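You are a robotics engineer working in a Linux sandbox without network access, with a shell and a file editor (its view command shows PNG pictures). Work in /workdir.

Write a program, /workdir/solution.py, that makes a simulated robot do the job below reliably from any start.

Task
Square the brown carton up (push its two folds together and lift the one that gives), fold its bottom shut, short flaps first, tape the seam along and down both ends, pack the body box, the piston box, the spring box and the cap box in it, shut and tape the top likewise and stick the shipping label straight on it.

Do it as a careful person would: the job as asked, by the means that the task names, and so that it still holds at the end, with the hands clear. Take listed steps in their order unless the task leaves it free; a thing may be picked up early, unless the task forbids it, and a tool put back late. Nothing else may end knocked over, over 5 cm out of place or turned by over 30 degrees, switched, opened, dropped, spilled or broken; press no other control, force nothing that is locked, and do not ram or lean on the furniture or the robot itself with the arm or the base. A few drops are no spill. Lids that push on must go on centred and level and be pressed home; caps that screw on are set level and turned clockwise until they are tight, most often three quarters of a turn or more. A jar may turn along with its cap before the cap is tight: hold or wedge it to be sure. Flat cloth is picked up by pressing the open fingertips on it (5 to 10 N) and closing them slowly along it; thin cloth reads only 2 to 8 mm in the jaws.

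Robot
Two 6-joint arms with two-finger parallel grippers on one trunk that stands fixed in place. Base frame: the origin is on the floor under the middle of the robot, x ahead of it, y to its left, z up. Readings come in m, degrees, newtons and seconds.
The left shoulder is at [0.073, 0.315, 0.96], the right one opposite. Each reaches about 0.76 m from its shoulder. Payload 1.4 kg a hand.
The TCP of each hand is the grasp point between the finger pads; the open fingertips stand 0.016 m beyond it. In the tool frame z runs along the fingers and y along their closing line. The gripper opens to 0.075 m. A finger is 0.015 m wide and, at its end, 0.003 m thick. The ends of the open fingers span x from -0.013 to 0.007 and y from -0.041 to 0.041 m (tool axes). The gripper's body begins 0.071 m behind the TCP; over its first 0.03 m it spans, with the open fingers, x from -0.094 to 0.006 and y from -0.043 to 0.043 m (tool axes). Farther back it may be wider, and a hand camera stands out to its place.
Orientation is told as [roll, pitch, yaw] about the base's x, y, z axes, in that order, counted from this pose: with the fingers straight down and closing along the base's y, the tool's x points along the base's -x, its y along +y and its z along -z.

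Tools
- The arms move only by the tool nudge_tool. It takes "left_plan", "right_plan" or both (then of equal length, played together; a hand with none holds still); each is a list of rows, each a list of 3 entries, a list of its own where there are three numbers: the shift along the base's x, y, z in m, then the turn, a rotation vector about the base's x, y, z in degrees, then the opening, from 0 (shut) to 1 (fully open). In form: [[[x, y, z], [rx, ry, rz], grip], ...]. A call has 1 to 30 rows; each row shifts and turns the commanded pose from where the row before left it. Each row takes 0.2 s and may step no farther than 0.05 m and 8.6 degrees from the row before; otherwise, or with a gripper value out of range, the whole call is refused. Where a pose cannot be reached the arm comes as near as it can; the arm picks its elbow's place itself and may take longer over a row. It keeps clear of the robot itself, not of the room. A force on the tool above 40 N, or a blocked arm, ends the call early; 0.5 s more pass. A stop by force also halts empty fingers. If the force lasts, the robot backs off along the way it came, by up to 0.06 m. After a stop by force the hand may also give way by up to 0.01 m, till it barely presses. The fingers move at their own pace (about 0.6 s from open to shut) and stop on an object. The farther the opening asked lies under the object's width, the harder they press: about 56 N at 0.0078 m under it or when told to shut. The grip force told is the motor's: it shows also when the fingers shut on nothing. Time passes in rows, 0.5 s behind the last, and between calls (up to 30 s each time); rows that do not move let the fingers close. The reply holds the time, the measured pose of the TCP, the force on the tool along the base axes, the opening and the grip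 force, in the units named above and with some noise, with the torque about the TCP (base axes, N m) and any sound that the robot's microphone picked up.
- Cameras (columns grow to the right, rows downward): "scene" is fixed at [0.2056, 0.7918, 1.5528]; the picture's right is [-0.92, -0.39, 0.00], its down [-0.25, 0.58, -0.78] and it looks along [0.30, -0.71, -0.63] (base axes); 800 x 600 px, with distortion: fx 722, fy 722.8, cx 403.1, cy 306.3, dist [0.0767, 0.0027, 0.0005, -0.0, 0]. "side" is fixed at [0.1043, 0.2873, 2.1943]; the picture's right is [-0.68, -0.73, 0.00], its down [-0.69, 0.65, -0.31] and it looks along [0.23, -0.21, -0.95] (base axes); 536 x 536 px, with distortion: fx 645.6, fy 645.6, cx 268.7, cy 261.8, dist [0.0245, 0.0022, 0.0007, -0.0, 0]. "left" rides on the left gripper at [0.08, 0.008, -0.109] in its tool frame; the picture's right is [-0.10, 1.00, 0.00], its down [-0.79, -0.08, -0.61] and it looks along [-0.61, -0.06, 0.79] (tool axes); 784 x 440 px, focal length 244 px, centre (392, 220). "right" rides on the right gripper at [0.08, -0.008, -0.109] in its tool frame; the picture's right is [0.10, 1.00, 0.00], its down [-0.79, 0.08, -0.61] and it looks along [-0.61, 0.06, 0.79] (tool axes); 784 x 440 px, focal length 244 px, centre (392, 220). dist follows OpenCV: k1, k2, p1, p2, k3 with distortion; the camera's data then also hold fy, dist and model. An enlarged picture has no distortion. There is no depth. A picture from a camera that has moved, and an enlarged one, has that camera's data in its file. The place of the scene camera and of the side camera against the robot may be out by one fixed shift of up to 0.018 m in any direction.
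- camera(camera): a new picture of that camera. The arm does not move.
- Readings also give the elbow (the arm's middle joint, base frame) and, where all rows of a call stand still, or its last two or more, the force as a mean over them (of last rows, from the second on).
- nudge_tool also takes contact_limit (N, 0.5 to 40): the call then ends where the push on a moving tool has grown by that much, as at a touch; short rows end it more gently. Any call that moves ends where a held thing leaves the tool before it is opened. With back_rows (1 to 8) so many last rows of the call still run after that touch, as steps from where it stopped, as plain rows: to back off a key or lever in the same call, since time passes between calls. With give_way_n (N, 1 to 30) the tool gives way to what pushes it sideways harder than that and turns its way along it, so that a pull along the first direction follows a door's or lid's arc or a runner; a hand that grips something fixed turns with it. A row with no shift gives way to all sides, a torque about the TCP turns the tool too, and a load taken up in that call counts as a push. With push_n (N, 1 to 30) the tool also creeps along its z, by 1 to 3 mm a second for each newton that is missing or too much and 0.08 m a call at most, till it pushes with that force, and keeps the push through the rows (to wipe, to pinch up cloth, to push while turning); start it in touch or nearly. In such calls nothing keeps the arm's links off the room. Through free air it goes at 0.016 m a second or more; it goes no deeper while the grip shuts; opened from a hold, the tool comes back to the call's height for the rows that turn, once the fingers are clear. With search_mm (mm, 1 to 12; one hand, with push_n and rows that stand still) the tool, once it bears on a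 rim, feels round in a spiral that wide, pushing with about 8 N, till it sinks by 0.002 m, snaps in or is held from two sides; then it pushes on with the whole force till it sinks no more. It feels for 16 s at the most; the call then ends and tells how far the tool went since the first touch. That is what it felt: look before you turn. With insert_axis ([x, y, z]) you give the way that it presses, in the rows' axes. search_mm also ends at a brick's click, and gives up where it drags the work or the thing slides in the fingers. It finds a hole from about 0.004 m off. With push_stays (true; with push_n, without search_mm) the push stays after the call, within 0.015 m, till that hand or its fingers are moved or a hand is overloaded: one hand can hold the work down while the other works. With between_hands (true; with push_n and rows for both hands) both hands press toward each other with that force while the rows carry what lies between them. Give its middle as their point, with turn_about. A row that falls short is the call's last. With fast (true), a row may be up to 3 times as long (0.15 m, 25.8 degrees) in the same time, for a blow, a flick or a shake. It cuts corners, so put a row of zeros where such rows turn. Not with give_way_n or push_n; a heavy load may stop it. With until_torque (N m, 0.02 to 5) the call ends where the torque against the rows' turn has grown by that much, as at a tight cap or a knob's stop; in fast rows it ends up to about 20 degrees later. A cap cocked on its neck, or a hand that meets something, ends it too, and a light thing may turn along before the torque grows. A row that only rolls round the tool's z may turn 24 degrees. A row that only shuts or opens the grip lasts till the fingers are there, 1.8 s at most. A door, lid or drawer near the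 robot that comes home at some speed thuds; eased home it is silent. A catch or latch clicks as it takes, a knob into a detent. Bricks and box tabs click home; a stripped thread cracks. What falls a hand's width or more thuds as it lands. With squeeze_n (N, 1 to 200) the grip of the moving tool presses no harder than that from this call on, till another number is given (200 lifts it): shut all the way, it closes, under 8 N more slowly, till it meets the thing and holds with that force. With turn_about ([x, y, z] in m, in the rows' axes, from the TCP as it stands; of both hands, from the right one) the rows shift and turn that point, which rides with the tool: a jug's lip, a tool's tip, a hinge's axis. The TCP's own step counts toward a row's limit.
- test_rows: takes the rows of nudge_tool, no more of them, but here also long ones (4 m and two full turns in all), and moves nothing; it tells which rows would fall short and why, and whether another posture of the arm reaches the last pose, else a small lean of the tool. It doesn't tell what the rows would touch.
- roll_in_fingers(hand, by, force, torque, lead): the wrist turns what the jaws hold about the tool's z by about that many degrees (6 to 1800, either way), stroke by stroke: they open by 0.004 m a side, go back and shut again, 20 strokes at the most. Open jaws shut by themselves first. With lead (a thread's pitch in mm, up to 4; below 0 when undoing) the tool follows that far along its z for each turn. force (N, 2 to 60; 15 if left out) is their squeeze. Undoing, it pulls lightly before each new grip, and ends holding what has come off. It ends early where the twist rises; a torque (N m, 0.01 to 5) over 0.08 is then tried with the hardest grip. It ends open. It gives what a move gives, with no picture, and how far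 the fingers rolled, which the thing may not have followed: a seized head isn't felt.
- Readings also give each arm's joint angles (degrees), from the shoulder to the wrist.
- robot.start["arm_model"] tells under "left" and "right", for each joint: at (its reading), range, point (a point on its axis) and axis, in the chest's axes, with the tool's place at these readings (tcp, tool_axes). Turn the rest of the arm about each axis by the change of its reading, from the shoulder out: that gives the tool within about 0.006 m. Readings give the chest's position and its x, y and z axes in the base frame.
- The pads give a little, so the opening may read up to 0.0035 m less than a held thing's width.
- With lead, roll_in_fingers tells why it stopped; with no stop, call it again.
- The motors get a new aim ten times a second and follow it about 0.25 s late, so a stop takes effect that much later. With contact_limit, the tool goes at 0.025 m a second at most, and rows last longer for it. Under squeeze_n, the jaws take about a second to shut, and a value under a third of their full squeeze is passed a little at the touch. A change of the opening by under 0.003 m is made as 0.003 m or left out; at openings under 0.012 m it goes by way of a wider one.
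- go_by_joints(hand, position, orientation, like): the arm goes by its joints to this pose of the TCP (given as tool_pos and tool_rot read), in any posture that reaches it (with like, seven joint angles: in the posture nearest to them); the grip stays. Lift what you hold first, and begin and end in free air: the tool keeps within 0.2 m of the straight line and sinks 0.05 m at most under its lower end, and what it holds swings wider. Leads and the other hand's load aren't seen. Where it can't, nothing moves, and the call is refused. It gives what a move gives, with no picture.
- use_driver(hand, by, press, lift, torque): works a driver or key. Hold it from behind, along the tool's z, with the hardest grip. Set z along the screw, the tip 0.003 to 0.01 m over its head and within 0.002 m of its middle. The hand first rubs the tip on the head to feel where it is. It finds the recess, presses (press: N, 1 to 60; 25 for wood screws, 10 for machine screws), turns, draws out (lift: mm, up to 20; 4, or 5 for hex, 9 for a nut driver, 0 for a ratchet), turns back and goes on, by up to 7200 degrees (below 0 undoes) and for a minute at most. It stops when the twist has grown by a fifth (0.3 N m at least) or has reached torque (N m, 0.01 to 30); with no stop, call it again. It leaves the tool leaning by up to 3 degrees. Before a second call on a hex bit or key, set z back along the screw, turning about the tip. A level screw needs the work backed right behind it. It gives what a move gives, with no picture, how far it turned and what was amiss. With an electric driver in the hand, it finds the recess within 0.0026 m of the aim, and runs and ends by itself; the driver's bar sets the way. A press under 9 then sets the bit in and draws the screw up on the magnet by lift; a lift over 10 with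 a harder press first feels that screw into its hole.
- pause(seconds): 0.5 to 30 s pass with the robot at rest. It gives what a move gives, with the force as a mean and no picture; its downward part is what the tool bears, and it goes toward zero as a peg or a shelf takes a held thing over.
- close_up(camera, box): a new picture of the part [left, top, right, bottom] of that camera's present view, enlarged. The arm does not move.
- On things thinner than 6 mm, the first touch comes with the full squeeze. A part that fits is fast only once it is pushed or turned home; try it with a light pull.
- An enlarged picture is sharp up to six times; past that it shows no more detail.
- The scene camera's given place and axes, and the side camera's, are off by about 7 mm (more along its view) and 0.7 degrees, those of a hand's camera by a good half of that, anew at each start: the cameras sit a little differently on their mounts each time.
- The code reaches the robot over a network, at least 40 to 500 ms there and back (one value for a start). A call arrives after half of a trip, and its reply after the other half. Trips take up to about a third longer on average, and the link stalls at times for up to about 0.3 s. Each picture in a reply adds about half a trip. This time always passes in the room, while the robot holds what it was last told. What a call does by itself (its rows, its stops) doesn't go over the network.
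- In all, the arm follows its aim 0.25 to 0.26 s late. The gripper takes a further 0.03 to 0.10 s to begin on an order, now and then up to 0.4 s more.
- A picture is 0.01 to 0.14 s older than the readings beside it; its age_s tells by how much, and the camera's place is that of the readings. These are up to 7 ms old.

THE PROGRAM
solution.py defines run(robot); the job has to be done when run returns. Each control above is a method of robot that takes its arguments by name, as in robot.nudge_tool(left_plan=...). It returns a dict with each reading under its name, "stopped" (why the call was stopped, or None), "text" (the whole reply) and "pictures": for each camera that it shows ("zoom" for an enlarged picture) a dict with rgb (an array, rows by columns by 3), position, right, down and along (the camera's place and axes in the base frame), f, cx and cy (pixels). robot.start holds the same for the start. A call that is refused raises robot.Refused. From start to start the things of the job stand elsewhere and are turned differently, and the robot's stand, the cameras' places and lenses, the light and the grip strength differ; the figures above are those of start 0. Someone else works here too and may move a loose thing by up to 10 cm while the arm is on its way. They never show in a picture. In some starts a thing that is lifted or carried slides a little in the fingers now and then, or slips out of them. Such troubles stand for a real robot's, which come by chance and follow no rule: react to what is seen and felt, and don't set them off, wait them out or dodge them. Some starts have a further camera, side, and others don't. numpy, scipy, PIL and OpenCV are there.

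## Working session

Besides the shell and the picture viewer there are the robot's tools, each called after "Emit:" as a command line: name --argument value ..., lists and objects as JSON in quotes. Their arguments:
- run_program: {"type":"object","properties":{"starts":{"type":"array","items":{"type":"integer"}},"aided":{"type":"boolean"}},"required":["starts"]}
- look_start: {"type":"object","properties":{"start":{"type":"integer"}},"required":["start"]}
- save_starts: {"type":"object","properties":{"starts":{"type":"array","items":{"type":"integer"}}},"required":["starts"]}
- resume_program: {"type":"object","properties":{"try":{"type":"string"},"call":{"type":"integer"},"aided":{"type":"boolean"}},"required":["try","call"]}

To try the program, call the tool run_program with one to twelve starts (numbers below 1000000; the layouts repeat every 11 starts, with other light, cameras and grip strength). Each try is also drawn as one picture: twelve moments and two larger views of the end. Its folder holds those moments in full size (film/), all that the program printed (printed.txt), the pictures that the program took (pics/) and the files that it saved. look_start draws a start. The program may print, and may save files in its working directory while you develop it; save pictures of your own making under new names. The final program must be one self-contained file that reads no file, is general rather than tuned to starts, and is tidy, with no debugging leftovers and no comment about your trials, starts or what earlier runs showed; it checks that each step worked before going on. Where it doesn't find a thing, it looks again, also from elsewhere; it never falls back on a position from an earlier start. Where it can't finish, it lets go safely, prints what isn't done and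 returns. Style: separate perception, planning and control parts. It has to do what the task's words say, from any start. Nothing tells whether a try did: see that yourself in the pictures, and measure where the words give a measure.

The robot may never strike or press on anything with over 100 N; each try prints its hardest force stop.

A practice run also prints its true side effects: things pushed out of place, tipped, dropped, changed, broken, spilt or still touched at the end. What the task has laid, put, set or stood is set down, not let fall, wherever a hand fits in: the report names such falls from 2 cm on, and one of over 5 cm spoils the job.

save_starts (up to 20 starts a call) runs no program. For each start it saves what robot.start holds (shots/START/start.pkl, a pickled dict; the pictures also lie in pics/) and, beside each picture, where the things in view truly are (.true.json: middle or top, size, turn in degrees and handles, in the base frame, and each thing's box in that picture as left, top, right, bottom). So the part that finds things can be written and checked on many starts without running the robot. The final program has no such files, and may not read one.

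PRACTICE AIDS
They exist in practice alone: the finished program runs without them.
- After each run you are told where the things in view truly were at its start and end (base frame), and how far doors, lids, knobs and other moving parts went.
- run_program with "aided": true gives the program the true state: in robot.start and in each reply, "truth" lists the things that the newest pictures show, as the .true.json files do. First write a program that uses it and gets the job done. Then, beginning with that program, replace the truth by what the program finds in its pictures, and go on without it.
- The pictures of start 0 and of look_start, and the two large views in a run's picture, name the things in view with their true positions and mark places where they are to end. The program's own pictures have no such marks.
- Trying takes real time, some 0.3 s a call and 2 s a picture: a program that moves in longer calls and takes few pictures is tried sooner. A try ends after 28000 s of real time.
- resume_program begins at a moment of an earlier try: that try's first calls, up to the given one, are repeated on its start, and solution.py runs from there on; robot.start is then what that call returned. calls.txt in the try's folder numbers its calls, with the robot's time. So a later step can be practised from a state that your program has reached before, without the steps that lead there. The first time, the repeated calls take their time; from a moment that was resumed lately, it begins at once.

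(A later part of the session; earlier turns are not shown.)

```bash
cd /workdir && cat src/plan.py
```

```text
# ---------------------------------------------------------------------------
# Planning: where the hands go for each step
# ---------------------------------------------------------------------------

NATURAL = [(-15, 80), (-55, 55), (-110, 110)]


def natural(hand, point, lean, swing, roll):
    """Tool axes at a place: leaning out along the arm, swung to its left, and rolled."""
    return rot(Z, heading(point - arm_base(hand))) @ rot(Y, -lean) @ rot(X, swing) @ TOOL_DOWN @ rot(Z, roll)


REST = {hand: Pose((0.3, 0.36 * side, 1.03), aim(-15 * side, 30)) for hand, side in SIDE.items()}


def touching(point, axes, tip=FINGERTIP):
    """The tool's pose with these axes that brings a point of the tool to a place."""
    return Pose(point - axes @ tip, axes)


def pressing(point, axes, way, opening=0.0):
    """The tool's pose with these axes whose fingertips touch a face at this point, going this way into it."""
    local = way @ axes
    corner = vec(0.0005 + 0.0065 * math.tanh(8 * local[0]), 0.003 * math.tanh(8 * local[1]), 0)
    return touching(point - abs(local[1]) * opening / 2 * way, axes, FINGERTIP + corner)


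def outline(boxes, spacing=0.03):
    """Small spheres along the long edges of flat blocks, to test them for room."""
    points = []
    for box in boxes:
        a, b = (np.linspace(-half, half, int(2 * half / spacing) + 2) for half in box.half[:2])
        points += [box.frame * vec(x, y, 0) for x in a for y in b if x in a[[0, -1]] or y in b[[0, -1]]]
    return np.column_stack([points, np.full(len(points), CARD / 2)])


def placed(pose, spheres):
    return np.column_stack([pose * spheres[:, :3], spheres[:, 3]])


BLANK_MIDDLE = vec(WIDTH / 2, 0, 0.004)
BLANK_RIM = outline([Box(Pose(BLANK_MIDDLE), ((LENGTH + WIDTH) / 2, DEPTH / 2 + FLAP, 0))], 0.025)
OUTER_TIP = FINGERTIP - (0, FULL_OPENING / 2, 0)


def flat_pose(x, y, yaw):
    """The pose of a flat blank with its middle here."""
    return Pose((x, y, TABLE_Z + CARD / 2), rot(Z, yaw)) * Pose(-BLANK_MIDDLE * (1, 1, 0))


class Squaring:
    """The left hand pins the bottom layer by the ledge of its flap; the right pushes the far fold in and lifts it."""

    BOUNDS = [(-0.02, 0.025), (20, 32), (-12, 12), (-0.032, 0.032), (-10, 40), (-10, 45), (0, 42), (-30, 25)]
    LEDGE = -DEPTH / 2 - FLAP

    def __init__(self, carton, ledge, lean, twist, along, first_lean, last_lean, roll, turn):
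        self.carton, self.ledge, self.along = carton, ledge, along
        self.pin_axes = rot(X, lean) @ aim(0, twist)
        self.lift = first_lean, last_lean, roll, turn

    def pin(self, inward, height):
        """The left hand, so far inside the ledge's edge and so high over the table."""
        return self.carton * touching(vec(self.ledge, self.LEDGE + inward, height - CARD / 2), self.pin_axes)

    def fold(self, opening, shift=(0, 0, 0)):
        """The right hand at the fold when the carton stands this far open."""
        first_lean, last_lean, roll, turn = self.lift
        share, angle = min(opening, 90) / 90, math.radians(opening)
        axes = rot(Y, 14 + roll * min(opening, 110) / 90) @ rot(X, first_lean + share * (last_lean - first_lean)) @ aim(90 + share * turn)
        corner = vec(LENGTH / 2 + WIDTH * math.cos(angle), self.along, CARD / 2 + WIDTH * math.sin(angle))
        below = 0.009 + 0.012 * min(1, opening / 40)
        beside = 0.002 + 0.004 * math.sin(angle) + below * max(0.0, -math.cos(angle)) / math.sin(max(angle, 1))
        return self.carton * touching(corner + (beside, 0, -below) + np.array(shift), axes, OUTER_TIP)

    def ease(self, clutter, room):
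        shapes = {'right': OPEN_HAND}
        marks = [ease(room, self.pin(0.004, 0.004), self.fold(opening), shapes) for opening in (45, 90, 146)]
        return blend(marks + [ease(room, self.pin(-0.02, 0.004), self.fold(2, (0.014, 0, 0)), shapes, clutter)])

    @classmethod
    def plan(cls, world):
        clutter, room = Room(world.clutter()), Room([TABLE] + world.clutter())
        values, mark = best(lambda *values: cls(world.carton, *values).ease(clutter, room), cls.BOUNDS, enough=0.4)
        log('   plan square', values, mark)  #DEV
        return cls(world.carton, *values)


def gun_spheres():
    handle = [(*(HANDLE + (x, 0, 0)), 0.018) for x in (-0.05, -0.025, 0, 0.025, 0.05)]
    roll = [(*(ROLL + 0.028 * level(angle)), GUN_HEIGHT) for angle in range(0, 360, 45)]
    nose = [(*(ROLLER + share * (ROLL - ROLLER) + (0, 0, z)), 0.015) for share in (0, 0.2, 0.4) for z in (-0.014, 0.014)]
    return np.array(handle + roll + nose)


GUN_SPHERES = gun_spheres()
GUN_GRIP = 0.7


def gun_grasp(facing, lean, along):
    """The tool in the gun's axes, across the handle. `facing` is 1 with the camera toward the nose, -1 toward the butt."""
    fingers = rot(Y, -lean) @ -Z
    return Pose((along, HANDLE[1], 0.002), axes_zx(fingers, facing * X))


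def lying_gun(x, y, yaw, height=0.0):
    return Pose((x, y, TABLE_Z + GUN_HEIGHT + height), rot(Z, yaw))


GUN_GRASPS = {-1: [(10, 45), (-0.085, -0.062)], 1: [(-3, 6), (-0.072, -0.056)]}


def gun_ease(world, gun, grasp):
    """How well the right hand can take or leave the gun here, from above."""
    clutter = Room(world.clutter(gun=False) + (world.carton_boxes() if world.opening > 10 else []))
    shapes = {'right': hand_spheres(GUN_GRIP * FULL_OPENING)}
    hand = gun * grasp
    marks = [ease(clutter, right=hand, shapes=shapes, fingers=clutter), ease(clutter, right=hand.shifted(0.06 * Z), shapes=shapes)]
    if gun is not world.gun_home:
        marks += [(clutter.gap(placed(gun, GUN_SPHERES)) - 0.004) / 0.015, (gun.p[0] - world.edge - 0.045) / 0.03]
    return blend(marks)


def plan_gun_stand(world):
    """Where the gun waits with its nose toward the robot, out of the way, and how the hand holds it for taping."""
    home = world.gun_home.p

    def score(x, y, yaw, *grasp):
        gun = lying_gun(x, y, yaw)
        intrusion = max((gun * (HANDLE - (0.06, 0, 0)))[1] + 0.011, (gun * ROLL)[1] + 0.04) - home[1]
        return blend([gun_ease(world, gun, gun_grasp(1, *grasp)), 1.0]) - 10 * intrusion - 3 * (x - world.edge)

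    values, mark = best(score, [(world.edge + 0.05, world.edge + 0.15), (home[1] - 0.05, home[1] + 0.03), (155, 190)] + GUN_GRASPS[1])
    log('   plan stand', values, mark, gun_ease(world, lying_gun(*values[:3]), gun_grasp(1, *values[3:])), values[:2] - (world.edge, home[1]))  #DEV
    return lying_gun(*values[:3]), gun_grasp(1, *values[3:])


def plan_gun_turn(world, taping_grasp):
    """A place on the bench where the hand can hold the gun either way round, and the grasp that reaches its home."""
    height = 0.012 if world.opening < 10 else 0.0

    def score(x, y, yaw, *values):
        gun, grasp = lying_gun(x, y, yaw, height), gun_grasp(-1, *values)
        marks = [gun_ease(world, gun, grasp), gun_ease(world, gun, taping_grasp), gun_ease(world, world.gun_home, grasp)]
        if height:
            inside = (LENGTH + WIDTH) / 2 - 0.03, DEPTH / 2 + FLAP - 0.03
            marks += list((inside - np.abs(world.carton.inv() * (gun * ROLL) - BLANK_MIDDLE)[:2]) / 0.03)
        return blend(marks)

    place = [(world.edge + 0.05, world.edge + 0.3), (world.gun_home.p[1] - 0.03, world.tray.p[1] - 0.15)]
    values, mark = max((best(score, place + [yaws] + GUN_GRASPS[-1], 20, 1) for yaws in ((60, 150), (-110, -15))), key=lambda option: option[1])
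    log('   plan turn', values, mark)  #DEV
    return lying_gun(*values[:3], height), gun_grasp(-1, *values[3:])


OVERBENT = outline([box for name, box in carton_boxes(Pose(), 148, {}).items() if 'left' in name])


def plan_blank(world):
    """Where the flat blank has to lie for both hands to get at it, and to have room for opening it."""
    clutter, room = Room(world.clutter()), Room([TABLE] + world.clutter())
    now = world.carton * BLANK_MIDDLE

    def score(x, y, yaw, *hands):
        carton = flat_pose(x, y, yaw)
        squaring = Squaring(carton, *hands)
        marks = [(clutter.gap(placed(carton, BLANK_RIM)) - 0.004) / 0.012, clutter.gap(placed(carton, OVERBENT)) / 0.012,
                 (squaring.pin(-0.03, 0).p[0] - world.edge - 0.015) / 0.02]
        moved = math.hypot(x - now[0], y - now[1]) + 0.003 * abs(wrap(yaw - heading(world.carton.R[:, 0])))
        return blend(marks + [squaring.ease(clutter, room), 1.2]) - moved

    middle = (world.tray.p + world.gun_home.p) / 2
    bounds = [(world.edge + 0.14, world.edge + 0.3), (middle[1] - 0.06, middle[1] + 0.04), (-110, -55)] + Squaring.BOUNDS
    values, mark = best(score, bounds, enough=0.6)
    log('   plan blank', values, mark)  #DEV
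    return flat_pose(*values[:3])


class Dragging:
    """Both hands press on the flat blank with their fingertips and slide it over the table."""

    BOUNDS = [(-180, 180), (-0.1, 0.1), (-0.06, 0.06)] + 2 * NATURAL
    TOP = 0.010

    def __init__(self, start, goal, bearing, x, y, *turns):
        self.start, self.goal = (pose * Pose(BLANK_MIDDLE) for pose in (start, goal))
        self.spot = level(bearing) * (0.15, 0.10, 0)
        self.bulge, self.turns = vec(x, y, 0), {'left': turns[:3], 'right': turns[3:]}

    def middle(self, share):
        return self.start.toward(self.goal, share).shifted(math.sin(math.pi * share) * self.bulge)

    def hand(self, hand, share, off=0.0):
        point = self.middle(share) * (SIDE[hand] * self.spot)
        point[2] = TABLE_Z + self.TOP + off
        return pressing(point, natural(hand, point, *self.turns[hand]), -Z)

    @classmethod
    def plan(cls, world, goal):
        clutter, room = Room(world.clutter()), Room([TABLE] + world.clutter())
        shares = np.linspace(0, 1, 3 + int(world.carton.gap(goal)[1] / 20))
        rim = BLANK_RIM - (*BLANK_MIDDLE, 0)

        def score(*values):
            plan = cls(world.carton, goal, *values)
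            hands = [[plan.hand(hand, share) for hand in SIDE] for share in shares]
            marks = [ease(room, *pair, fingers=clutter) for pair in hands] + [(pose.p[0] - world.edge - 0.01) / 0.02 for pair in hands for pose in pair]
            marks += [clutter.gap(placed(plan.middle(share), rim)) / 0.01 for share in np.linspace(0, 1, 2 * len(shares))[1:-1]]
            lean = sum(math.hypot(*turns[:2]) for turns in plan.turns.values())
            return blend(marks + [1.0]) + 4 * np.linalg.norm(plan.spot) - 3 * np.abs(plan.bulge).sum() - 0.004 * lean

        values, mark = best(score, cls.BOUNDS, enough=0.6)
        log('   plan drag', values.round(2), mark)  #DEV
        return cls(world.carton, goal, *values)


BODY_MIDDLE = vec(0, 0, (CARD + WIDTH) / 2)


def standing_pose(x, y, seam, end):
    """The pose of the square carton with this end (bottom -1, top 1) up, its left wall toward the heading `seam`."""
    axes = axes_zx(cross(-level(seam), end * Z), -level(seam))
    return Pose((x, y, TABLE_Z + DEPTH / 2 + (CARD if end > 0 else FLAP)), axes) * Pose(-BODY_MIDDLE)


def rim_of(carton):
    """Axes in the middle of the standing carton's upper rim, x along the seam toward the left wall, z up; and which end is up."""
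    end = 1 if carton.R[2, 1] > 0 else -1
    return Pose(carton * (BODY_MIDDLE + end * DEPTH / 2 * Y), axes_zx(end * carton.R[:, 1], -carton.R[:, 0])), end


def flap_face(rim, outward, fold, radius, along):
    """A point on the outside of the upper flap that lies this way from the rim's middle, and the way into the flap there."""
    short = abs(outward[0]) > 0.5
    hinge = outward * (LENGTH if short else WIDTH) / 2 - SHORT_INSET * short * Z + along * (Y if short else X)
    angle = math.radians(fold)
    normal = math.cos(angle) * outward + math.sin(angle) * Z
    return rim * (hinge + radius * (math.cos(angle) * Z - math.sin(angle) * outward) + CARD * normal), -rim.R @ normal


def upper_flap(carton, outward):
    """The name of the upper flap that lies this way from the rim's middle."""
    rim, end = rim_of(carton)
    way = carton.R.T @ rim.R @ outward
    return ('right' if way[0] > 0.5 else 'left' if way[0] < -0.5 else 'back' if way[2] > 0 else 'front'), end


def rooms_with(world, states):
    """The room with the carton in it, for each of these changes to the upper flaps."""
    base = Room([TABLE] + world.clutter())
    return [base.plus(carton_boxes(world.carton, 90, {**world.flaps, **{upper_flap(world.carton, way): fold for way, fold in state}}).values())
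            for state in states]


def body_box(world):
    """The block round the square carton with its flaps, in axes at the middle of its body."""
    low, high = (DEPTH / 2 + (CARD if world.flaps.get(('front', end), 0) > 70 else FLAP) for end in (-1, 1))
    return Box(Pose((0, (high - low) / 2, 0)), (LENGTH / 2 + CARD, (high + low) / 2, WIDTH / 2 + CARD))


class Turning:
    """The way of the carton through the air from one pose to another, rolling about its long axis."""

    BOUNDS = [(-0.1, 0.1), (-0.14, 0.12), (0.0, 0.13), (-40, 40)]
    CLEAR = 0.03

    def __init__(self, start, goal, x, y, z, yaw):
        self.ends = [pose * BODY_MIDDLE for pose in (start, goal)]
        self.yaws, self.rolls = (np.unwrap([angle(pose.R) for pose in (start, goal)], period=360) for angle in
                                 (lambda R: heading(R[:, 0]), lambda R: heading(R[2, :0:-1])))
        self.bulge, self.swerve = vec(x, y, z), yaw

    def body(self, share, lift=CLEAR):
        arch, rolled = math.sin(math.pi * share), share * share * (3 - 2 * share)
        place = self.ends[0] + share * (self.ends[1] - self.ends[0]) + arch * self.bulge + lift * Z
        return Pose(place, rot(Z, np.interp(share, (0, 1), self.yaws) + arch * self.swerve) @ rot(X, np.interp(rolled, (0, 1), self.rolls)))

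    def marks(self, room, box):
        """How well the carton keeps clear of the room on its way, and how direct that is."""
        corners = np.column_stack([np.vstack([box.corners(), (box.corners() + box.corners()[::-1] * (1, -1, -1)) / 2]), np.zeros(16)])
        marks = [(room.gap(placed(self.body(share), corners)) - 0.012) / 0.015 for share in (0.17, 0.33, 0.5, 0.67, 0.83)]
        return marks + [1.2], np.abs(self.bulge).sum() + 0.002 * abs(self.swerve)


FLAP_GRIP = 0.55


class FlapCarrying(Turning):
    """One hand holds the carton by one of the flaps that are to end up on top."""

    GRASP = [(-0.04, 0.04), (-60, 60), (0.018, 0.034)]
    SHAPE = hand_spheres(FLAP_GRIP * FULL_OPENING)

    def __init__(self, world, goal, hand, flap, facing, along, slant, depth, *way):
        super().__init__(world.carton, goal, *(way or (0, 0, 0, 0)))
        self.hand_name, end = hand, rim_of(goal)[1]
        edge = Pose(-BODY_MIDDLE) * flap.frame * Pose((along, end * (FLAP / 2 - depth), 0))
        self.grasp = edge * touching(np.zeros(3), axes_zy(rot(Z, slant) @ (-end * Y), facing * Z))

    def hand(self, share, lift=Turning.CLEAR, off=0.0):
        return (self.body(share, lift) * self.grasp).backed(off)

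    @classmethod
    def plan(cls, world, goal):
        room, box, end = Room([TABLE] + world.clutter()), body_box(world), rim_of(goal)[1]
        boxes = carton_boxes(Pose(), world.opening, world.flaps)
        walls = [wall for wall in wall_frames(90) if abs(world.flaps.get((wall, end), 0)) < 25]
        card = {wall: Room([part.moved(Pose(-BODY_MIDDLE)) for name, part in boxes.items() if name != (wall, end)]) for wall in walls}

        def score(hand, wall, facing, *values):
            plan = cls(world, goal, hand, boxes[wall, end], facing, *values)
            stages, marks, detour = [(0, 0, 0.055), (0, 0), (1,), (1, 0, 0.05)], [1.2], 0.0
            if len(values) > 3:
                stages, (marks, detour) = stages + [(0.25,), (0.5,), (0.75,)], plan.marks(room, box)
            marks += [(card[wall].gap(placed(plan.grasp.backed(off), cls.SHAPE)) - 0.005) / 0.012 for off in (0, 0.025)]
            marks += [ease(room, **{hand: plan.hand(*stage)}, shapes={hand: cls.SHAPE}, fingers=room) for stage in stages]
            return blend(marks) - detour - 2 * abs(values[0]) - 0.002 * abs(values[1]) + 25 * (min(values[2], 0.028) - 0.028)

        kinds = list(itertools.product(SIDE, walls, (1, -1)))
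        rough = {kind: max(score(*kind, 0, slant, 0.022) for slant in (-45, -22, 0, 22, 45)) for kind in kinds}
        options = [(kind, *best(lambda *values: score(*kind, *values), cls.GRASP + cls.BOUNDS, 24, 1))
                   for kind in sorted(kinds, key=rough.get)[-2:]]
        (hand, wall, facing), values, mark = max(options, key=lambda option: option[2])
        log('   plan flap carry', values.round(3), [(o[0], round(float(o[2]), 2)) for o in options])  #DEV
        return cls(world, goal, hand, boxes[wall, end], facing, *values), mark


class Pinching(Turning):
    """The carton is pinched between the hands by its end walls. The left hand's two open fingers turn it over;
    the right hand's shut fingertips are the pivot."""

    BOUNDS = [(-180, 180), (-42, 42)] + 2 * NATURAL + Turning.BOUNDS

    def __init__(self, start, goal, grip_roll, grip_lean, *values):
        super().__init__(start, goal, *values[6:])
        self.grip, self.turns = rot(X, grip_roll) @ axes_zx(X, Z) @ rot(Y, grip_lean), np.array(values[:6])

    def hands(self, share, lift=Turning.CLEAR, off=0.0):
        """Both hands, so far off the walls, and the way from the left one to the right."""
        body, reach = self.body(share, lift), LENGTH / 2 + CARD + off
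        pivot = body * (reach * X)
        axes = natural('right', pivot, *((1 - share) * self.turns[:3] + share * self.turns[3:]))
        return body * pressing(-reach * X, self.grip, X), pressing(pivot, axes, -body.R[:, 0]), body.R[:, 0]

    @classmethod
    def plan(cls, world, goal):
        clutter, room, box = Room(world.clutter()), Room([TABLE] + world.clutter()), body_box(world)
        shapes = {'left': OPEN_HAND}

        def score(*values):
            plan = cls(world.carton, goal, *values)
            marks, detour = plan.marks(room, box)
            marks += [ease(room.plus([box.moved(plan.body(share, 0))]), *plan.hands(share, 0, 0.006)[:2], shapes, clutter) for share in (0, 1)]
            marks += [ease(room.plus([box.moved(plan.body(share))]), *plan.hands(share)[:2], shapes) for share in (0.25, 0.5, 0.75)]
            return blend(marks) - detour - 0.002 * np.abs(plan.turns[:3] - plan.turns[3:]).sum()

        values, mark = best(score, cls.BOUNDS, tries=3, enough=0.0)
        log('   plan pinch', values.round(2), mark)  #DEV
        return cls(world.carton, goal, *values), mark


def work_place(world):
    """Where the carton stands to be folded and taped: its middle and the heading of its seam."""
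    return min(max(0.47, world.edge + 0.13), world.edge + 0.245), min(max(-0.05, world.gun.p[1] + 0.2), world.tray.p[1] - 0.24), 160


FOLD_OPENING, SEAM_OPENING = 0.06, 0.045
FOLD_HAND, SEAM_HAND = hand_spheres(FOLD_OPENING), hand_spheres(SEAM_OPENING)


class Folding:
    """Each hand pushes one of two opposite flaps in. The pushes cancel, and the spread fingertips keep the walls square."""

    BOUNDS = 2 * [(15, 68), (5, 58), (-25, 25)]

    def __init__(self, world, last, *values):
        self.rim, self.last = rim_of(world.carton)[0], last
        self.leans = {'left': values[:3], 'right': values[3:6]}
        self.along = 0.0

    def way(self, hand):
        """The way from the rim's middle to this hand's flap."""
        return self.AXIS * SIDE[hand] * np.sign(self.rim.R[1] @ self.AXIS)

    def hand(self, hand, fold, off=0.0):
        """The hand so far off the flap at this fold, and the way into the flap."""
        first, last, sideways = self.leans[hand]
        point, inward = flap_face(self.rim, self.way(hand), fold, self.RADIUS, self.along)
        axes = rot(self.way(hand), sideways) @ aim(heading(-self.way(hand)), np.interp(fold, (0, self.last), (first, last)))
        return pressing(point - off * inward, self.rim.R @ axes, inward, FOLD_OPENING), inward

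    def marks(self, rooms):
        shapes = dict.fromkeys(SIDE, FOLD_HAND)
        return [ease(room, *(self.hand(hand, fold)[0] for hand in SIDE), shapes) for fold, room in rooms.items()]

    @classmethod
    def plan(cls, world, last):
        folds = np.linspace(0, last, 4)
        rooms = dict(zip(folds, rooms_with(world, [[(cls.AXIS, fold), (-cls.AXIS, fold)] for fold in folds])))

        def score(*values):
            plan = cls(world, last, *values)
            return blend(plan.marks(rooms) + [1.2]) - 0.012 * (abs(values[2]) + abs(values[5]))

        values, mark = best(score, cls.BOUNDS, 24, 2, 0.1)
        log('   plan fold', values.round(2), mark)  #DEV
        return cls(world, last, *values), mark


class ShortFolding(Folding):
    AXIS, RADIUS = X, 0.06


class LongFolding(Folding):
    """Once both flaps are down, the left hand takes its flap anew, open across the seam, and ends with a finger on each."""

    AXIS, RADIUS = Y, 0.05
    BOUNDS = Folding.BOUNDS + [(-0.04, 0.0), (0.05, 0.08), (15, 50)]
    TILT = 25.0

    def __init__(self, world, last, *values):
        super().__init__(world, last, *values)
        self.near = -np.sign(self.rim.R[0, 0])
        self.along, self.place, self.lean = self.near * values[6], self.near * values[7], values[8]

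    def seam_hand(self, fold, off=0.0, tilt=TILT):
        """The left hand across the seam, its finger on its own flap lower than the other by this tilt."""
        way = self.way('left')
        point, inward = flap_face(self.rim, way, fold, (WIDTH - SEAM_OPENING) / 2, self.place)
        axes = self.rim.R @ rot(X, -way[1] * tilt) @ aim(heading(-self.near * X), self.lean)
        return pressing(point - off * inward, axes, inward).shifted(-SEAM_OPENING / 2 * axes[:, 1]), inward

    def marks(self, rooms):
        shapes, room, anchor = {'left': SEAM_HAND, 'right': FOLD_HAND}, rooms[self.last], self.hand('right', self.last)[0]
        stages = (25, 0.01, self.TILT), (90, 0, self.TILT), (90, 0, 0)
        return super().marks(rooms) + [ease(room, self.seam_hand(*stage)[0], anchor, shapes) for stage in stages]


ROLLER_RADIUS, TAPE_DROP = 0.011, 0.042


def taping_gun(rim, place, height, tilt):
    """The gun with its roller over the seam's line. At no tilt its nose points down; with more, the handle leads."""
    axes = rim.R @ np.column_stack([-Z, -X, Y]) @ rot(Z, tilt)
    return touching(rim * vec(place, 0, height), axes, ROLLER)


class Taping:
    """The roller goes up the far end, along the seam and down the near end, while the left hand holds the carton."""

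    END = LENGTH / 2 + CARD + ROLLER_RADIUS
    TOP = CARD + ROLLER_RADIUS
    CORNER = LENGTH / 2 + CARD
    WALL = CORNER + math.pi / 2 * ROLLER_RADIUS
    FOOT = WALL + TAPE_DROP
    BOUNDS = [(0, 14), (0, 40), (54, 70), (-0.07, 0.09)] + NATURAL

    def __init__(self, world, grasp, first_tilt, middle_tilt, last_tilt, place, *turns):
        self.rim, self.grasp = rim_of(world.carton)[0], grasp
        self.tilts = first_tilt, middle_tilt, last_tilt
        point = self.rim * vec(place, -WIDTH / 2 + 0.012, CARD)
        self.steady = pressing(point, natural('left', point, *turns), -Z)

    def tilt(self, place):
        return np.interp(place, (-self.END, -0.04, self.END - 0.02), self.tilts)

    def hand(self, place, height, tilt=None):
        return taping_gun(self.rim, place, height, self.tilt(place) if tilt is None else tilt) * self.grasp

    def rolling(self, way, off=0.0, tilt=None):
        """The hand when the roller has come this far past the middle of the top, and the way into the card there."""
        flat, bend = LENGTH / 2 + CARD, math.pi / 2 * ROLLER_RADIUS
        angle = min(max(abs(way) - flat, 0.0), bend) / ROLLER_RADIUS
        normal = vec(math.copysign(math.sin(angle), way), 0, math.cos(angle))
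        point = vec(np.clip(way, -flat, flat), 0, CARD - max(abs(way) - flat - bend, 0.0)) + (ROLLER_RADIUS + off) * normal
        return self.hand(point[0], point[2], tilt), -self.rim.R @ normal

    @classmethod
    def plan(cls, world, grasp, seam_hold):
        room = rooms_with(world, [[(way, 90) for way in (X, -X, Y, -Y)]])[0]
        clutter = Room(world.clutter(gun=False) + [TABLE])
        gun = hand_spheres(0.022, placed(grasp.inv(), GUN_SPHERES))

        def score(*values):
            plan = cls(world, grasp, *values)
            early = [plan.hand(-cls.END - 0.015, -TAPE_DROP), plan.hand(-0.06, cls.TOP)]
            late = [plan.hand(place, cls.TOP) for place in (-0.06, 0.02, cls.END)] + [plan.hand(cls.END, -TAPE_DROP, tilt) for tilt in (None, 25)]
            marks = [ease(room, seam_hold, hand, {'left': SEAM_HAND, 'right': gun}, None) for hand in early]
            marks += [ease(room, right=early[0], shapes={'right': gun}, fingers=clutter)]
            return blend(marks + [ease(room, plan.steady, hand, {'right': gun}, None) for hand in late] + [1.2])

        values, mark = best(score, cls.BOUNDS, enough=0.3)
        log('   plan tape', values.round(2), mark)  #DEV
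        return cls(world, grasp, *values), mark
```

```bash
cd /workdir && cat src/control.py src/steps.py
```

```text
# ---------------------------------------------------------------------------
# Control
# ---------------------------------------------------------------------------

JOINT_DRAG = np.array([0.22, 0.9, 0.45, 0.45, 0.58, 0.42])
NO_FORCE = np.zeros(3)


class Failed(Exception):
    """A step of the job did not work."""


class Arms:
    """Moves the two soft arms, aiming off so that they stand where wanted and push as wanted."""

    def __init__(self, robot):
        self.robot = robot
        self.reading = robot.start
        self.offset = {hand: np.zeros(6) for hand in SIDE}
        self.order = {hand: self._told(hand) for hand in SIDE}
        self.goal = {hand: (self.pose(hand), NO_FORCE) for hand in SIDE}
        self.drag = {hand: np.zeros(6) for hand in SIDE}
        self.trim = {hand: np.zeros(6) for hand in SIDE}
        self.grip = {hand: min(1.0, self.width(hand) / FULL_OPENING) for hand in SIDE}
        self.point = {hand: FINGERTIP for hand in SIDE}
        self.load = {hand: None for hand in SIDE}
        self.held = {hand: None for hand in SIDE}
        self.astray = set()

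    def _told(self, hand):
        return Pose(self.reading[hand + '_tool_pos'], from_rpy(self.reading[hand + '_tool_rot']))

    def joints(self, hand):
        return inverse(hand, self._told(hand))[0] + self.offset[hand]

    def pose(self, hand):
        return forward(hand, self.joints(hand))

    def tip(self, hand):
        return self.pose(hand) * self.point[hand]

    def width(self, hand):
        return self.reading[hand + '_width']

    def force(self, hand):
        return np.array(self.reading[hand + '_force'], float)

    def shape(self, hand):
        return hand_spheres(self.width(hand), self.held[hand])

    def spheres(self, hand):
        return arm_spheres(hand, self.joints(hand), self.shape(hand))

    def _aimed(self, hand, q, step, force):
        """The order under which the arm, arriving by this step, stands at q and pushes with this force."""
        self.drag[hand] = np.clip(self.drag[hand] + step / 0.15, -1, 1)
        torque = jacobian(hand, q, self.point[hand])[:3].T @ force
        if self.load[hand] is not None:
            middle, weight = self.load[hand]
            torque = torque + jacobian(hand, q, middle)[2] * weight
        q = q - self.offset[hand] + np.degrees(torque / JOINT_STIFFNESS) + JOINT_DRAG * self.drag[hand] + self.trim[hand]
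        return forward(hand, np.clip(q, JOINT_RANGE[:, 0] + 0.5, JOINT_RANGE[:, 1] - 0.5))

    def _play(self, ways, grips, hold, **options):
        """Run lists of (joint angles, force), one for each moving hand. Tells whether they ran to the end."""
        orders = {hand: [] for hand in ways}
        for hand, way in ways.items():
            last = inverse(hand, self.goal[hand][0])[0]
            for q, force in way:
                orders[hand].append(self._aimed(hand, q, q - last, force))
                last = q
            self.goal[hand] = (forward(hand, last), way[-1][1])
            self.grip[hand] = grips.get(hand, self.grip[hand])
        plans = {hand: [] for hand in ways}
        for k in range(len(next(iter(orders.values())))):
            gaps = [self.order[hand].gap(orders[hand][k]) for hand in ways]
            n = max(1, *(math.ceil(max(distance / 0.049, angle / 8.4)) for distance, angle in gaps))
            for hand in ways:
                a, b = self.order[hand], orders[hand][k]
                row = [((b.p - a.p) / n).tolist(), (rotvec(b.R @ a.R.T) / n).tolist(), float(self.grip[hand])]
                plans[hand] += [row] * n
                self.order[hand] = b
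        for hand in ways:
            plans[hand] += [[[0.0] * 3, [0.0] * 3, float(self.grip[hand])]] * hold
        for k in range(0, len(next(iter(plans.values()))), 30):
            self.reading = self.robot.nudge_tool(**{hand + '_plan': plans[hand][k:k + 30] for hand in ways}, **options)
            short = 'out of reach' in self.reading['text']
            if self.reading['stopped'] or short:
                for hand in ways:
                    self.order[hand], self.goal[hand] = self._told(hand), (self.pose(hand), NO_FORCE)
                self.astray |= set(ways) if short else set()
                trace(self, ways)  #DEV
                return False
        trace(self, ways)  #DEV
        return True

    def move(self, left=None, right=None, grips=None, step=0.03, turn=6.0, hold=1, **options):
        """Go in straight lines through poses, or (pose, force) pairs; two hands keep in step."""
        grips = grips or {}
        keys = {hand: [key if isinstance(key, tuple) else (key, NO_FORCE) for key in (way if isinstance(way, list) else [way])]
                for hand, way in (('left', left), ('right', right)) if way is not None}
        count = max([len(way) for way in keys.values()] + [1])
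        for hand in grips:
            keys.setdefault(hand, [self.goal[hand]])
        keys = {hand: [self.goal[hand]] + way + way[-1:] * (count - len(way)) for hand, way in keys.items()}
        ways = {hand: [] for hand in keys}
        for k in range(count):
            legs = {hand: way[k:k + 2] for hand, way in keys.items()}
            n = max(1, *(math.ceil(max(*(np.array(a.gap(b)) / (step, turn)), np.linalg.norm(g - f) / 2.5) - 1e-6)
                         for (a, f), (b, g) in legs.values()))
            for hand, ((a, f), (b, g)) in legs.items():
                ways[hand] += [(inverse(hand, a.toward(b, s))[0], f + s * (g - f)) for s in np.arange(1, n + 1) / n]
        return self._play(ways, grips, hold, **options)

    def push(self, hold=1, **forces):
        """Push with these forces from where the hands stand."""
        return self.move(**{hand: (self.pose(hand), force) for hand, force in forces.items()}, hold=hold)

    def settle(self, *hands, within=0.0015):
        """Correct the aim of hands in free air till they stand where they were sent."""
        for _ in range(3):
            errors = {hand: inverse(hand, self.goal[hand][0])[0] - self.joints(hand) for hand in hands
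                      if np.linalg.norm(self.goal[hand][0] * self.point[hand] - self.tip(hand)) > within}
            if not errors:
                return
            for hand, error in errors.items():
                onward = error * self.drag[hand] > 0.05
                self.trim[hand] = np.clip(self.trim[hand] + np.where(onward, error, 0), -1.5, 1.5)
                self.drag[hand] = np.where(np.abs(error) > 0.1, np.sign(error), self.drag[hand])
            self.move(**{hand: self.goal[hand] for hand in errors}, hold=0)

    def set_grip(self, hold=3, **grips):
        return self.move(grips=grips, hold=hold)

    def wait(self, seconds):
        self.reading = self.robot.pause(seconds=seconds)

    def travel(self, room, left=None, right=None, grips=None):
        """Go through free air to these poses, round the room's blocks and each other."""
        grips = grips or {}
        goals = {hand: pose for hand, pose in (('left', left), ('right', right)) if pose is not None}
        for hand in self.astray & set(goals):
            told = self._told(hand)
            self.reading = self.robot.go_by_joints(hand=hand, position=told.p.tolist(), orientation=to_rpy(told.R).tolist())
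            self.order[hand] = told
            self.astray.discard(hand)
        for hand in goals:
            self.trim[hand] = np.zeros(6)
        shapes = {hand: hand_spheres(max(self.width(hand), FULL_OPENING * grips.get(hand, 0)), self.held[hand]) for hand in SIDE}
        options = []
        for turns in itertools.permutations(goals):
            spheres, ways, gap = {hand: self.spheres(hand) for hand in SIDE}, {}, 1.0
            for hand in turns:
                ways[hand], least = route(hand, self.pose(hand), goals[hand], room, shapes[hand], spheres[OTHER[hand]])
                spheres[hand], gap = arm_spheres(hand, ways[hand][-1], shapes[hand]), min(gap, least)
            options.append((gap, ways))
            if gap > 0.012:
                break
        gap, ways = max(options, key=lambda option: option[0])
        if gap < 0.012: log('   !! route gap', round(gap, 3), list(ways))  #DEV
        if gap < -0.01:
            raise Failed('there is no free way for the arms')
        count = max(len(way) for way in ways.values())
        together = {hand: way + way[-1:] * (count - len(way)) for hand, way in ways.items()}
        legs = [{hand: way} for hand, way in ways.items()]
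        if len(ways) == 2 and all(clearance(arm_spheres('left', a, shapes['left']), arm_spheres('right', b, shapes['right'])) > 0.05
                                  for a, b in zip(together['left'], together['right'])):
            legs = [together]
        for leg in legs:
            if not self._play({hand: [(q, NO_FORCE) for q in way] for hand, way in leg.items()}, grips, 1):
                raise Failed('an arm was stopped on its way')

    def picture(self, camera, box=None):
        reply = self.robot.camera(camera=camera) if box is None else self.robot.close_up(camera=camera, box=[int(v) for v in box])
        seen(self, reply)  #DEV
        return reply['pictures'][camera if box is None else 'zoom']


# ---------------------------------------------------------------------------
# Control: the steps of the job
# ---------------------------------------------------------------------------

GUN_WEIGHT, CARTON_WEIGHT = 3.3, 1.0
SPRING_BACK = 56.0


class Packer:
    def __init__(self, arms, world):
        self.arms, self.world = arms, world
        self.stand = self.taping_grasp = None

    def approach(self, grips, **goals):
        """Travel to free poses near the given ones; each goal is a pose and the way to stand off from it."""
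        room = self.world.room()
        self.arms.travel(room, **{hand: standing_off(room, hand, *goal, hand_spheres(grips[hand] * FULL_OPENING)) for hand, goal in goals.items()},
                         grips=grips)

    def withdraw(self, **shifts):
        """Take the hands off the work, each about this way."""
        arms, room = self.arms, self.world.room()
        arms.move(**{hand: standing_off(room, hand, arms.goal[hand][0], shift, arms.shape(hand)) for hand, shift in shifts.items()}, step=0.02)

    # The tape gun

    def take_gun(self, grasp):
        arms, world = self.arms, self.world
        hand = world.gun * grasp
        arms.travel(world.room(), right=hand.shifted(0.075 * Z), grips={'right': GUN_GRIP})
        arms.move(right=hand, step=0.02)
        arms.settle('right', within=0.003)
        arms.set_grip(right=0)
        if not 0.014 < arms.width('right') < 0.03:
            raise Failed('the tape gun is not in the hand')
        self.gun_in_hand = arms.pose('right').inv() * world.gun
        arms.held['right'] = placed(self.gun_in_hand, GUN_SPHERES)
        arms.load['right'] = self.gun_in_hand.p, GUN_WEIGHT
        world.gun = None
        arms.move(right=[arms.pose('right').shifted(0.02 * Z), hand.shifted(0.085 * Z)], step=0.015)

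    def put_gun(self, pose):
        arms, world = self.arms, self.world
        hand = pose * self.gun_in_hand.inv()
        arms.travel(world.room(), right=hand.shifted(0.085 * Z))
        arms.move(right=hand.shifted(0.012 * Z), step=0.02)
        arms.settle('right', within=0.004)
        arms.load['right'] = self.gun_in_hand.p, 0.0
        arms.move(right=hand, step=0.005)
        arms.load['right'] = arms.held['right'] = None
        world.gun = pose
        arms.set_grip(right=GUN_GRIP)
        arms.move(right=hand.shifted(0.075 * Z))

    def turn_gun_round(self):
        """Leave the gun at its stand, where the hand can take it the way round that taping needs."""
        world = self.world
        self.stand, self.taping_grasp = plan_gun_stand(world)
        place, grasp = plan_gun_turn(world, self.taping_grasp)
        self.arms.travel(world.room(), left=REST['left'], grips={'left': 0})
        self.take_gun(grasp)
        self.put_gun(place)
        world.see_gun(self.arms)
        self.take_gun(self.taping_grasp)
        self.put_gun(self.stand)
        world.see_gun(self.arms)

    # Squaring the carton up

    def drag_blank(self, goal):
        arms, world = self.arms, self.world
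        plan = Dragging.plan(world, goal)
        arms.travel(world.room(), **{hand: plan.hand(hand, 0, 0.05) for hand in SIDE}, grips={'left': 0, 'right': 0})
        arms.move(**{hand: [plan.hand(hand, 0, 0.005), (plan.hand(hand, 0), -5 * Z)] for hand in SIDE}, step=0.015)
        shares = np.linspace(0, 1, 9)
        ways = {hand: [plan.hand(hand, share) for share in shares] for hand in SIDE}
        arms.move(**{hand: [(b, -5 * Z + 2.2 * (b.p - a.p) / (a.gap(b)[0] + 1e-4)) for a, b in zip(way, way[1:])]
                     for hand, way in ways.items()}, step=0.012)
        here = {hand: arms.pose(hand) for hand in SIDE}
        arms.move(**{hand: [(pose, -3 * Z), pose.shifted(0.05 * Z)] for hand, pose in here.items()})
        world.carton = goal

    def place_blank(self):
        world = self.world
        world.see_carton(self.arms)
        goal = plan_blank(world)
        for _ in range(4):
            distance, angle = (world.carton * Pose(BLANK_MIDDLE)).gap(goal * Pose(BLANK_MIDDLE))
            log('   blank off', distance, angle)  #DEV
            if distance < 0.009 and angle < 4:
                return
            self.drag_blank(goal)
            world.see_carton(self.arms)

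    def lift_fold(self, plan, openings):
        """Lead the right-hand fold along its arc: pushed toward the other fold at first, then round."""
        def force(opening):
            radial = rot(Y, -opening) @ X
            return plan.carton.R @ (min(3.0, 0.5 + opening / 14) * cross(radial, Y) - np.interp(opening, (0, 40, 100), (6, 2, 0)) * radial)

        self.arms.point['right'] = OUTER_TIP
        self.arms.move(right=[(plan.fold(opening), force(opening)) for opening in openings], step=0.01)
        self.arms.point['right'] = FINGERTIP

    def square_up(self):
        arms, world = self.arms, self.world
        plan = Squaring.plan(world)
        beside = vec(0.014, 0, 0)
        arms.travel(world.room(), plan.pin(-0.025, 0.06), plan.fold(2, beside + 0.07 * Z), grips={'left': 0, 'right': 1})
        arms.move(plan.pin(-0.025, 0.012), plan.fold(2, beside + 0.014 * Z), step=0.015)
        arms.settle('left', 'right', within=0.003)
        arms.move((plan.pin(-0.025, -0.003), -2.5 * Z), (plan.fold(2, beside), -1.5 * Z), step=0.005)
        table = arms.tip('left')[2] - TABLE_Z
        log('   table', table, (arms.pose('right') * OUTER_TIP)[2] - TABLE_Z)  #DEV
        arms.move([plan.pin(-0.025, table + 0.02), plan.pin(-0.012, table + 0.02), plan.pin(-0.012, table + 0.0075)], step=0.006)
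        arms.settle('left')
        arms.move(plan.pin(0.011, table + 0.0075), step=0.005)
        arms.push(left=plan.carton.R @ Y - 3 * Z)
        log('   ledge', arms.tip('left')[2] - TABLE_Z - table)  #DEV
        arms.push(left=plan.carton.R @ Y - 15 * Z)
        world.see_carton(arms)
        plan.carton = world.carton
        arms.move(right=(plan.fold(2), plan.carton.R @ vec(-6, 0, -1.5)), step=0.005)
        self.lift_fold(plan, np.linspace(2, 30, 6)[1:])
        world.see_carton(arms)
        if world.opening < 15:
            raise Failed('the carton did not open')
        start, last = 30, 138
        for _ in range(3):
            self.lift_fold(plan, np.linspace(start, last, 10)[1:])
            world.see_carton(arms)
            arms.move(right=[plan.fold(opening) for opening in np.linspace(last, 90, 5)[1:]] + [plan.fold(85, (0.025, 0, 0.01))], step=0.02)
            world.see_carton(arms)
            if world.opening > 87:
                break
            start = world.opening - 10
        arms.push(left=-1 * Z)
        arms.move(arms.pose('left').shifted(0.03 * Z).backed(0.04), plan.fold(85, (0.04, 0, 0.05)))
        world.see_carton(arms)

    # Turning the carton over

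    def carry_by_flap(self, goal):
        """Take the carton by a flap and stand it at the goal."""
        arms, world = self.arms, self.world
        plan, _ = FlapCarrying.plan(world, goal)
        hand = plan.hand_name
        arms.travel(world.room(), **{OTHER[hand]: REST[OTHER[hand]], hand: plan.hand(0, 0, 0.055)}, grips={hand: FLAP_GRIP})
        arms.move(**{hand: plan.hand(0, 0)}, step=0.015)
        arms.settle(hand, within=0.002)
        arms.set_grip(**{hand: 0})
        log('   flap grip', arms.width(hand))  #DEV
        arms.load[hand] = plan.grasp.inv().p, CARTON_WEIGHT
        arms.move(**{hand: [plan.hand(share) for share in np.linspace(0, 1, 13)]}, step=0.02)
        world.see_carton(arms)  #DEV
        arms.settle(hand, within=0.003)
        arms.load[hand] = None
        arms.move(**{hand: plan.hand(1, -0.001)}, step=0.008)
        world.see_carton(arms)  #DEV
        arms.set_grip(**{hand: FLAP_GRIP})
        arms.move(**{hand: plan.hand(1, 0, 0.05)}, step=0.02)
        world.carton = goal
        world.see_carton(arms)

    def pinch_over(self, goal):
        arms, world = self.arms, self.world
        plan, _ = Pinching.plan(world, goal)

        def pinch(stages, squeeze=5.0, **pace):
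            hands = [plan.hands(*stage) for stage in stages]
            arms.move([(left, squeeze * across) for left, _, across in hands], [(right, -squeeze * across) for _, right, across in hands], **pace)

        left, right, across = plan.hands(0, 0)
        self.approach({'left': 1, 'right': 0}, left=(left, 0.015 * Z - 0.025 * across), right=(right, 0.015 * Z + 0.025 * across))
        pinch([(0, 0, 0.008)], 0, step=0.015)
        arms.settle('left', 'right', within=0.003)
        pinch([(0, 0)], 1.5, step=0.004)
        pinch([(0, 0)])
        pinch([(0, plan.CLEAR)], step=0.01)
        world.see_carton(arms)  #DEV
        pinch([(share, plan.CLEAR) for share in np.linspace(0, 1, 17)[1:]], step=0.02)
        world.see_carton(arms)  #DEV
        pinch([(1, -0.004)], step=0.008)
        pinch([(1, -0.002, 0), (1, 0, 0.012)], 0, step=0.008)
        world.carton = goal
        self.withdraw(left=0.01 * Z - 0.02 * goal.R[:, 0], right=0.01 * Z + 0.02 * goal.R[:, 0])
        world.see_carton(arms)

    # Folding

    def fold_flaps(self, plan, strength):
        arms, world = self.arms, self.world
        starts = {hand: plan.hand(hand, 0, 0.008) for hand in SIDE}
        self.approach(dict.fromkeys(SIDE, FOLD_OPENING / FULL_OPENING), **{hand: (pose, -0.02 * inward) for hand, (pose, inward) in starts.items()})
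        arms.move(**{hand: pose for hand, (pose, _) in starts.items()}, step=0.012)
        arms.settle('left', 'right', within=0.003)
        for folds in np.array_split(np.linspace(0, plan.last, 13)[1:], 4):
            arms.move(**{hand: [(pose, inward * strength * np.interp(fold, (0, 25, 80, 110), (0.3, 1, 1, 0.7)))
                                for fold in folds for pose, inward in [plan.hand(hand, fold)]] for hand in SIDE}, step=0.008)
            world.see_carton(arms)  #DEV

    def fold_short_flaps(self):
        arms, world = self.arms, self.world
        last = 143 if rim_of(world.carton)[1] < 0 else 133
        plan, _ = ShortFolding.plan(world, last)
        self.fold_flaps(plan, 5.0)
        arms.wait(8)
        arms.move(*([plan.hand(hand, fold)[0] for fold in np.linspace(last, 65, 5)[1:]] for hand in SIDE), step=0.02)
        world.flaps.update({upper_flap(world.carton, way): last - SPRING_BACK for way in (X, -X)})
        self.withdraw(left=0.02 * Z, right=0.02 * Z)
        world.see_carton(arms)

    def fold_long_flaps(self):
        arms, world = self.arms, self.world
        plan, _ = LongFolding.plan(world, 90)
        self.fold_flaps(plan, 9.0)
        arms.wait(5)
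        arms.move(left=[plan.hand('left', fold, 0.004)[0] for fold in (70, 45, 20)], step=0.015)
        world.flaps.update({upper_flap(world.carton, plan.way(hand)): fold for hand, fold in (('left', 35), ('right', 90))})
        world.see_carton(arms)
        self.withdraw(left=plan.rim.R @ (0.02 * plan.way('left') + 0.015 * Z))
        arms.travel(world.room(), left=plan.seam_hand(30, 0.02)[0], grips={'left': SEAM_OPENING / FULL_OPENING})
        arms.point['left'] = FINGERTIP + SEAM_OPENING / 2 * Y
        arms.move(left=[(pose, 8 * inward * (fold - 30) / 60) for fold in np.linspace(30, 90, 5) for pose, inward in [plan.seam_hand(fold)]], step=0.01)
        world.see_carton(arms)  #DEV
        arms.point['left'] = FINGERTIP
        self.seam_hold = plan.seam_hand(90, 0, 0)[0]
        arms.move(left=[(plan.seam_hand(90, 0, 8)[0], -9 * Z), (self.seam_hold, -17 * Z)])
        world.flaps.update({upper_flap(world.carton, way): 90 for way in (Y, -Y)})
        arms.move(right=plan.hand('right', 90, 0.008)[0])
        self.withdraw(right=plan.rim.R @ (0.02 * plan.way('right') + 0.035 * Z))
        world.see_carton(arms)

    # Taping

    def roll(self, plan, ways, press, pull=0.0, **pace):
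        keys = []
        for way in ways:
            pose, inward = plan.rolling(way)
            keys.append((pose, press * inward + pull * cross(inward, plan.rim.R[:, 1])))
        self.arms.move(right=keys, **{'step': 0.008, **pace})
        self.watch()  #DEV

    def watch(self, name=None):  #DEV
        arms = self.arms; self.world.see_carton(arms); t = T['red tape gun']; g = arms.pose('right') * self.gun_in_hand  #DEV
        log('      gun true-FK', np.subtract(t['centre'], g.p), 'roller in rim', rim_of(self.world.carton)[0].inv() * (g * ROLLER), [k for k in T if 'tape' in k])  #DEV
        zoom(arms, 'scene', self.world.carton * BODY_MIDDLE + 0.07 * Z, 0.17, 'z%03d' % _N[0])  #DEV

    def tape_seam(self):
        arms, world = self.arms, self.world
        self.take_gun(self.taping_grasp)
        plan, _ = Taping.plan(world, self.gun_in_hand.inv(), self.seam_hold)
        arms.point['right'] = self.gun_in_hand * ROLLER
        arms.travel(world.room(), right=plan.rolling(-plan.FOOT, 0.025)[0].shifted(0.03 * Z))
        arms.move(right=plan.rolling(-plan.FOOT, 0.012)[0], step=0.015)
        arms.settle('right', within=0.002)
        self.watch()  #DEV
        self.roll(plan, [-plan.FOOT], 4.0)
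        self.roll(plan, [-plan.WALL], 4.0, 1.0)
        self.roll(plan, [*np.linspace(-plan.WALL, -plan.CORNER, 4)[1:], -0.06], 6.0, 1.0)
        arms.push(left=-2 * Z)
        lifted = arms.pose('left').shifted(0.03 * Z)
        arms.move(left=[lifted, plan.steady.shifted(0.03 * Z), plan.steady.shifted(0.004 * Z), (plan.steady, -8 * Z)], grips={'left': 0}, step=0.02)
        self.watch()  #DEV
        self.roll(plan, [0.02], 8.0, 1.5)
        self.roll(plan, [plan.CORNER], 8.0, 1.5)
        self.roll(plan, [*np.linspace(plan.CORNER, plan.WALL, 4)[1:], plan.FOOT], 4.0, 1.0)
        for tilt in (40, 25):
            pose, inward = plan.rolling(plan.FOOT, 0.011 if tilt < 30 else 0.003, tilt)
            arms.move(right=(pose, 4 * inward), turn=4)
            self.watch()  #DEV
        arms.move(right=[plan.rolling(plan.FOOT, 0.035, 25)[0], plan.rolling(plan.FOOT, 0.035, 25)[0].shifted(0.08 * Z)], step=0.015)
        arms.point['right'] = FINGERTIP
        self.watch()  #DEV
        arms.push(left=-1 * Z)
        arms.move(left=arms.pose('left').shifted(0.05 * Z))
        self.watch()  #DEV
```

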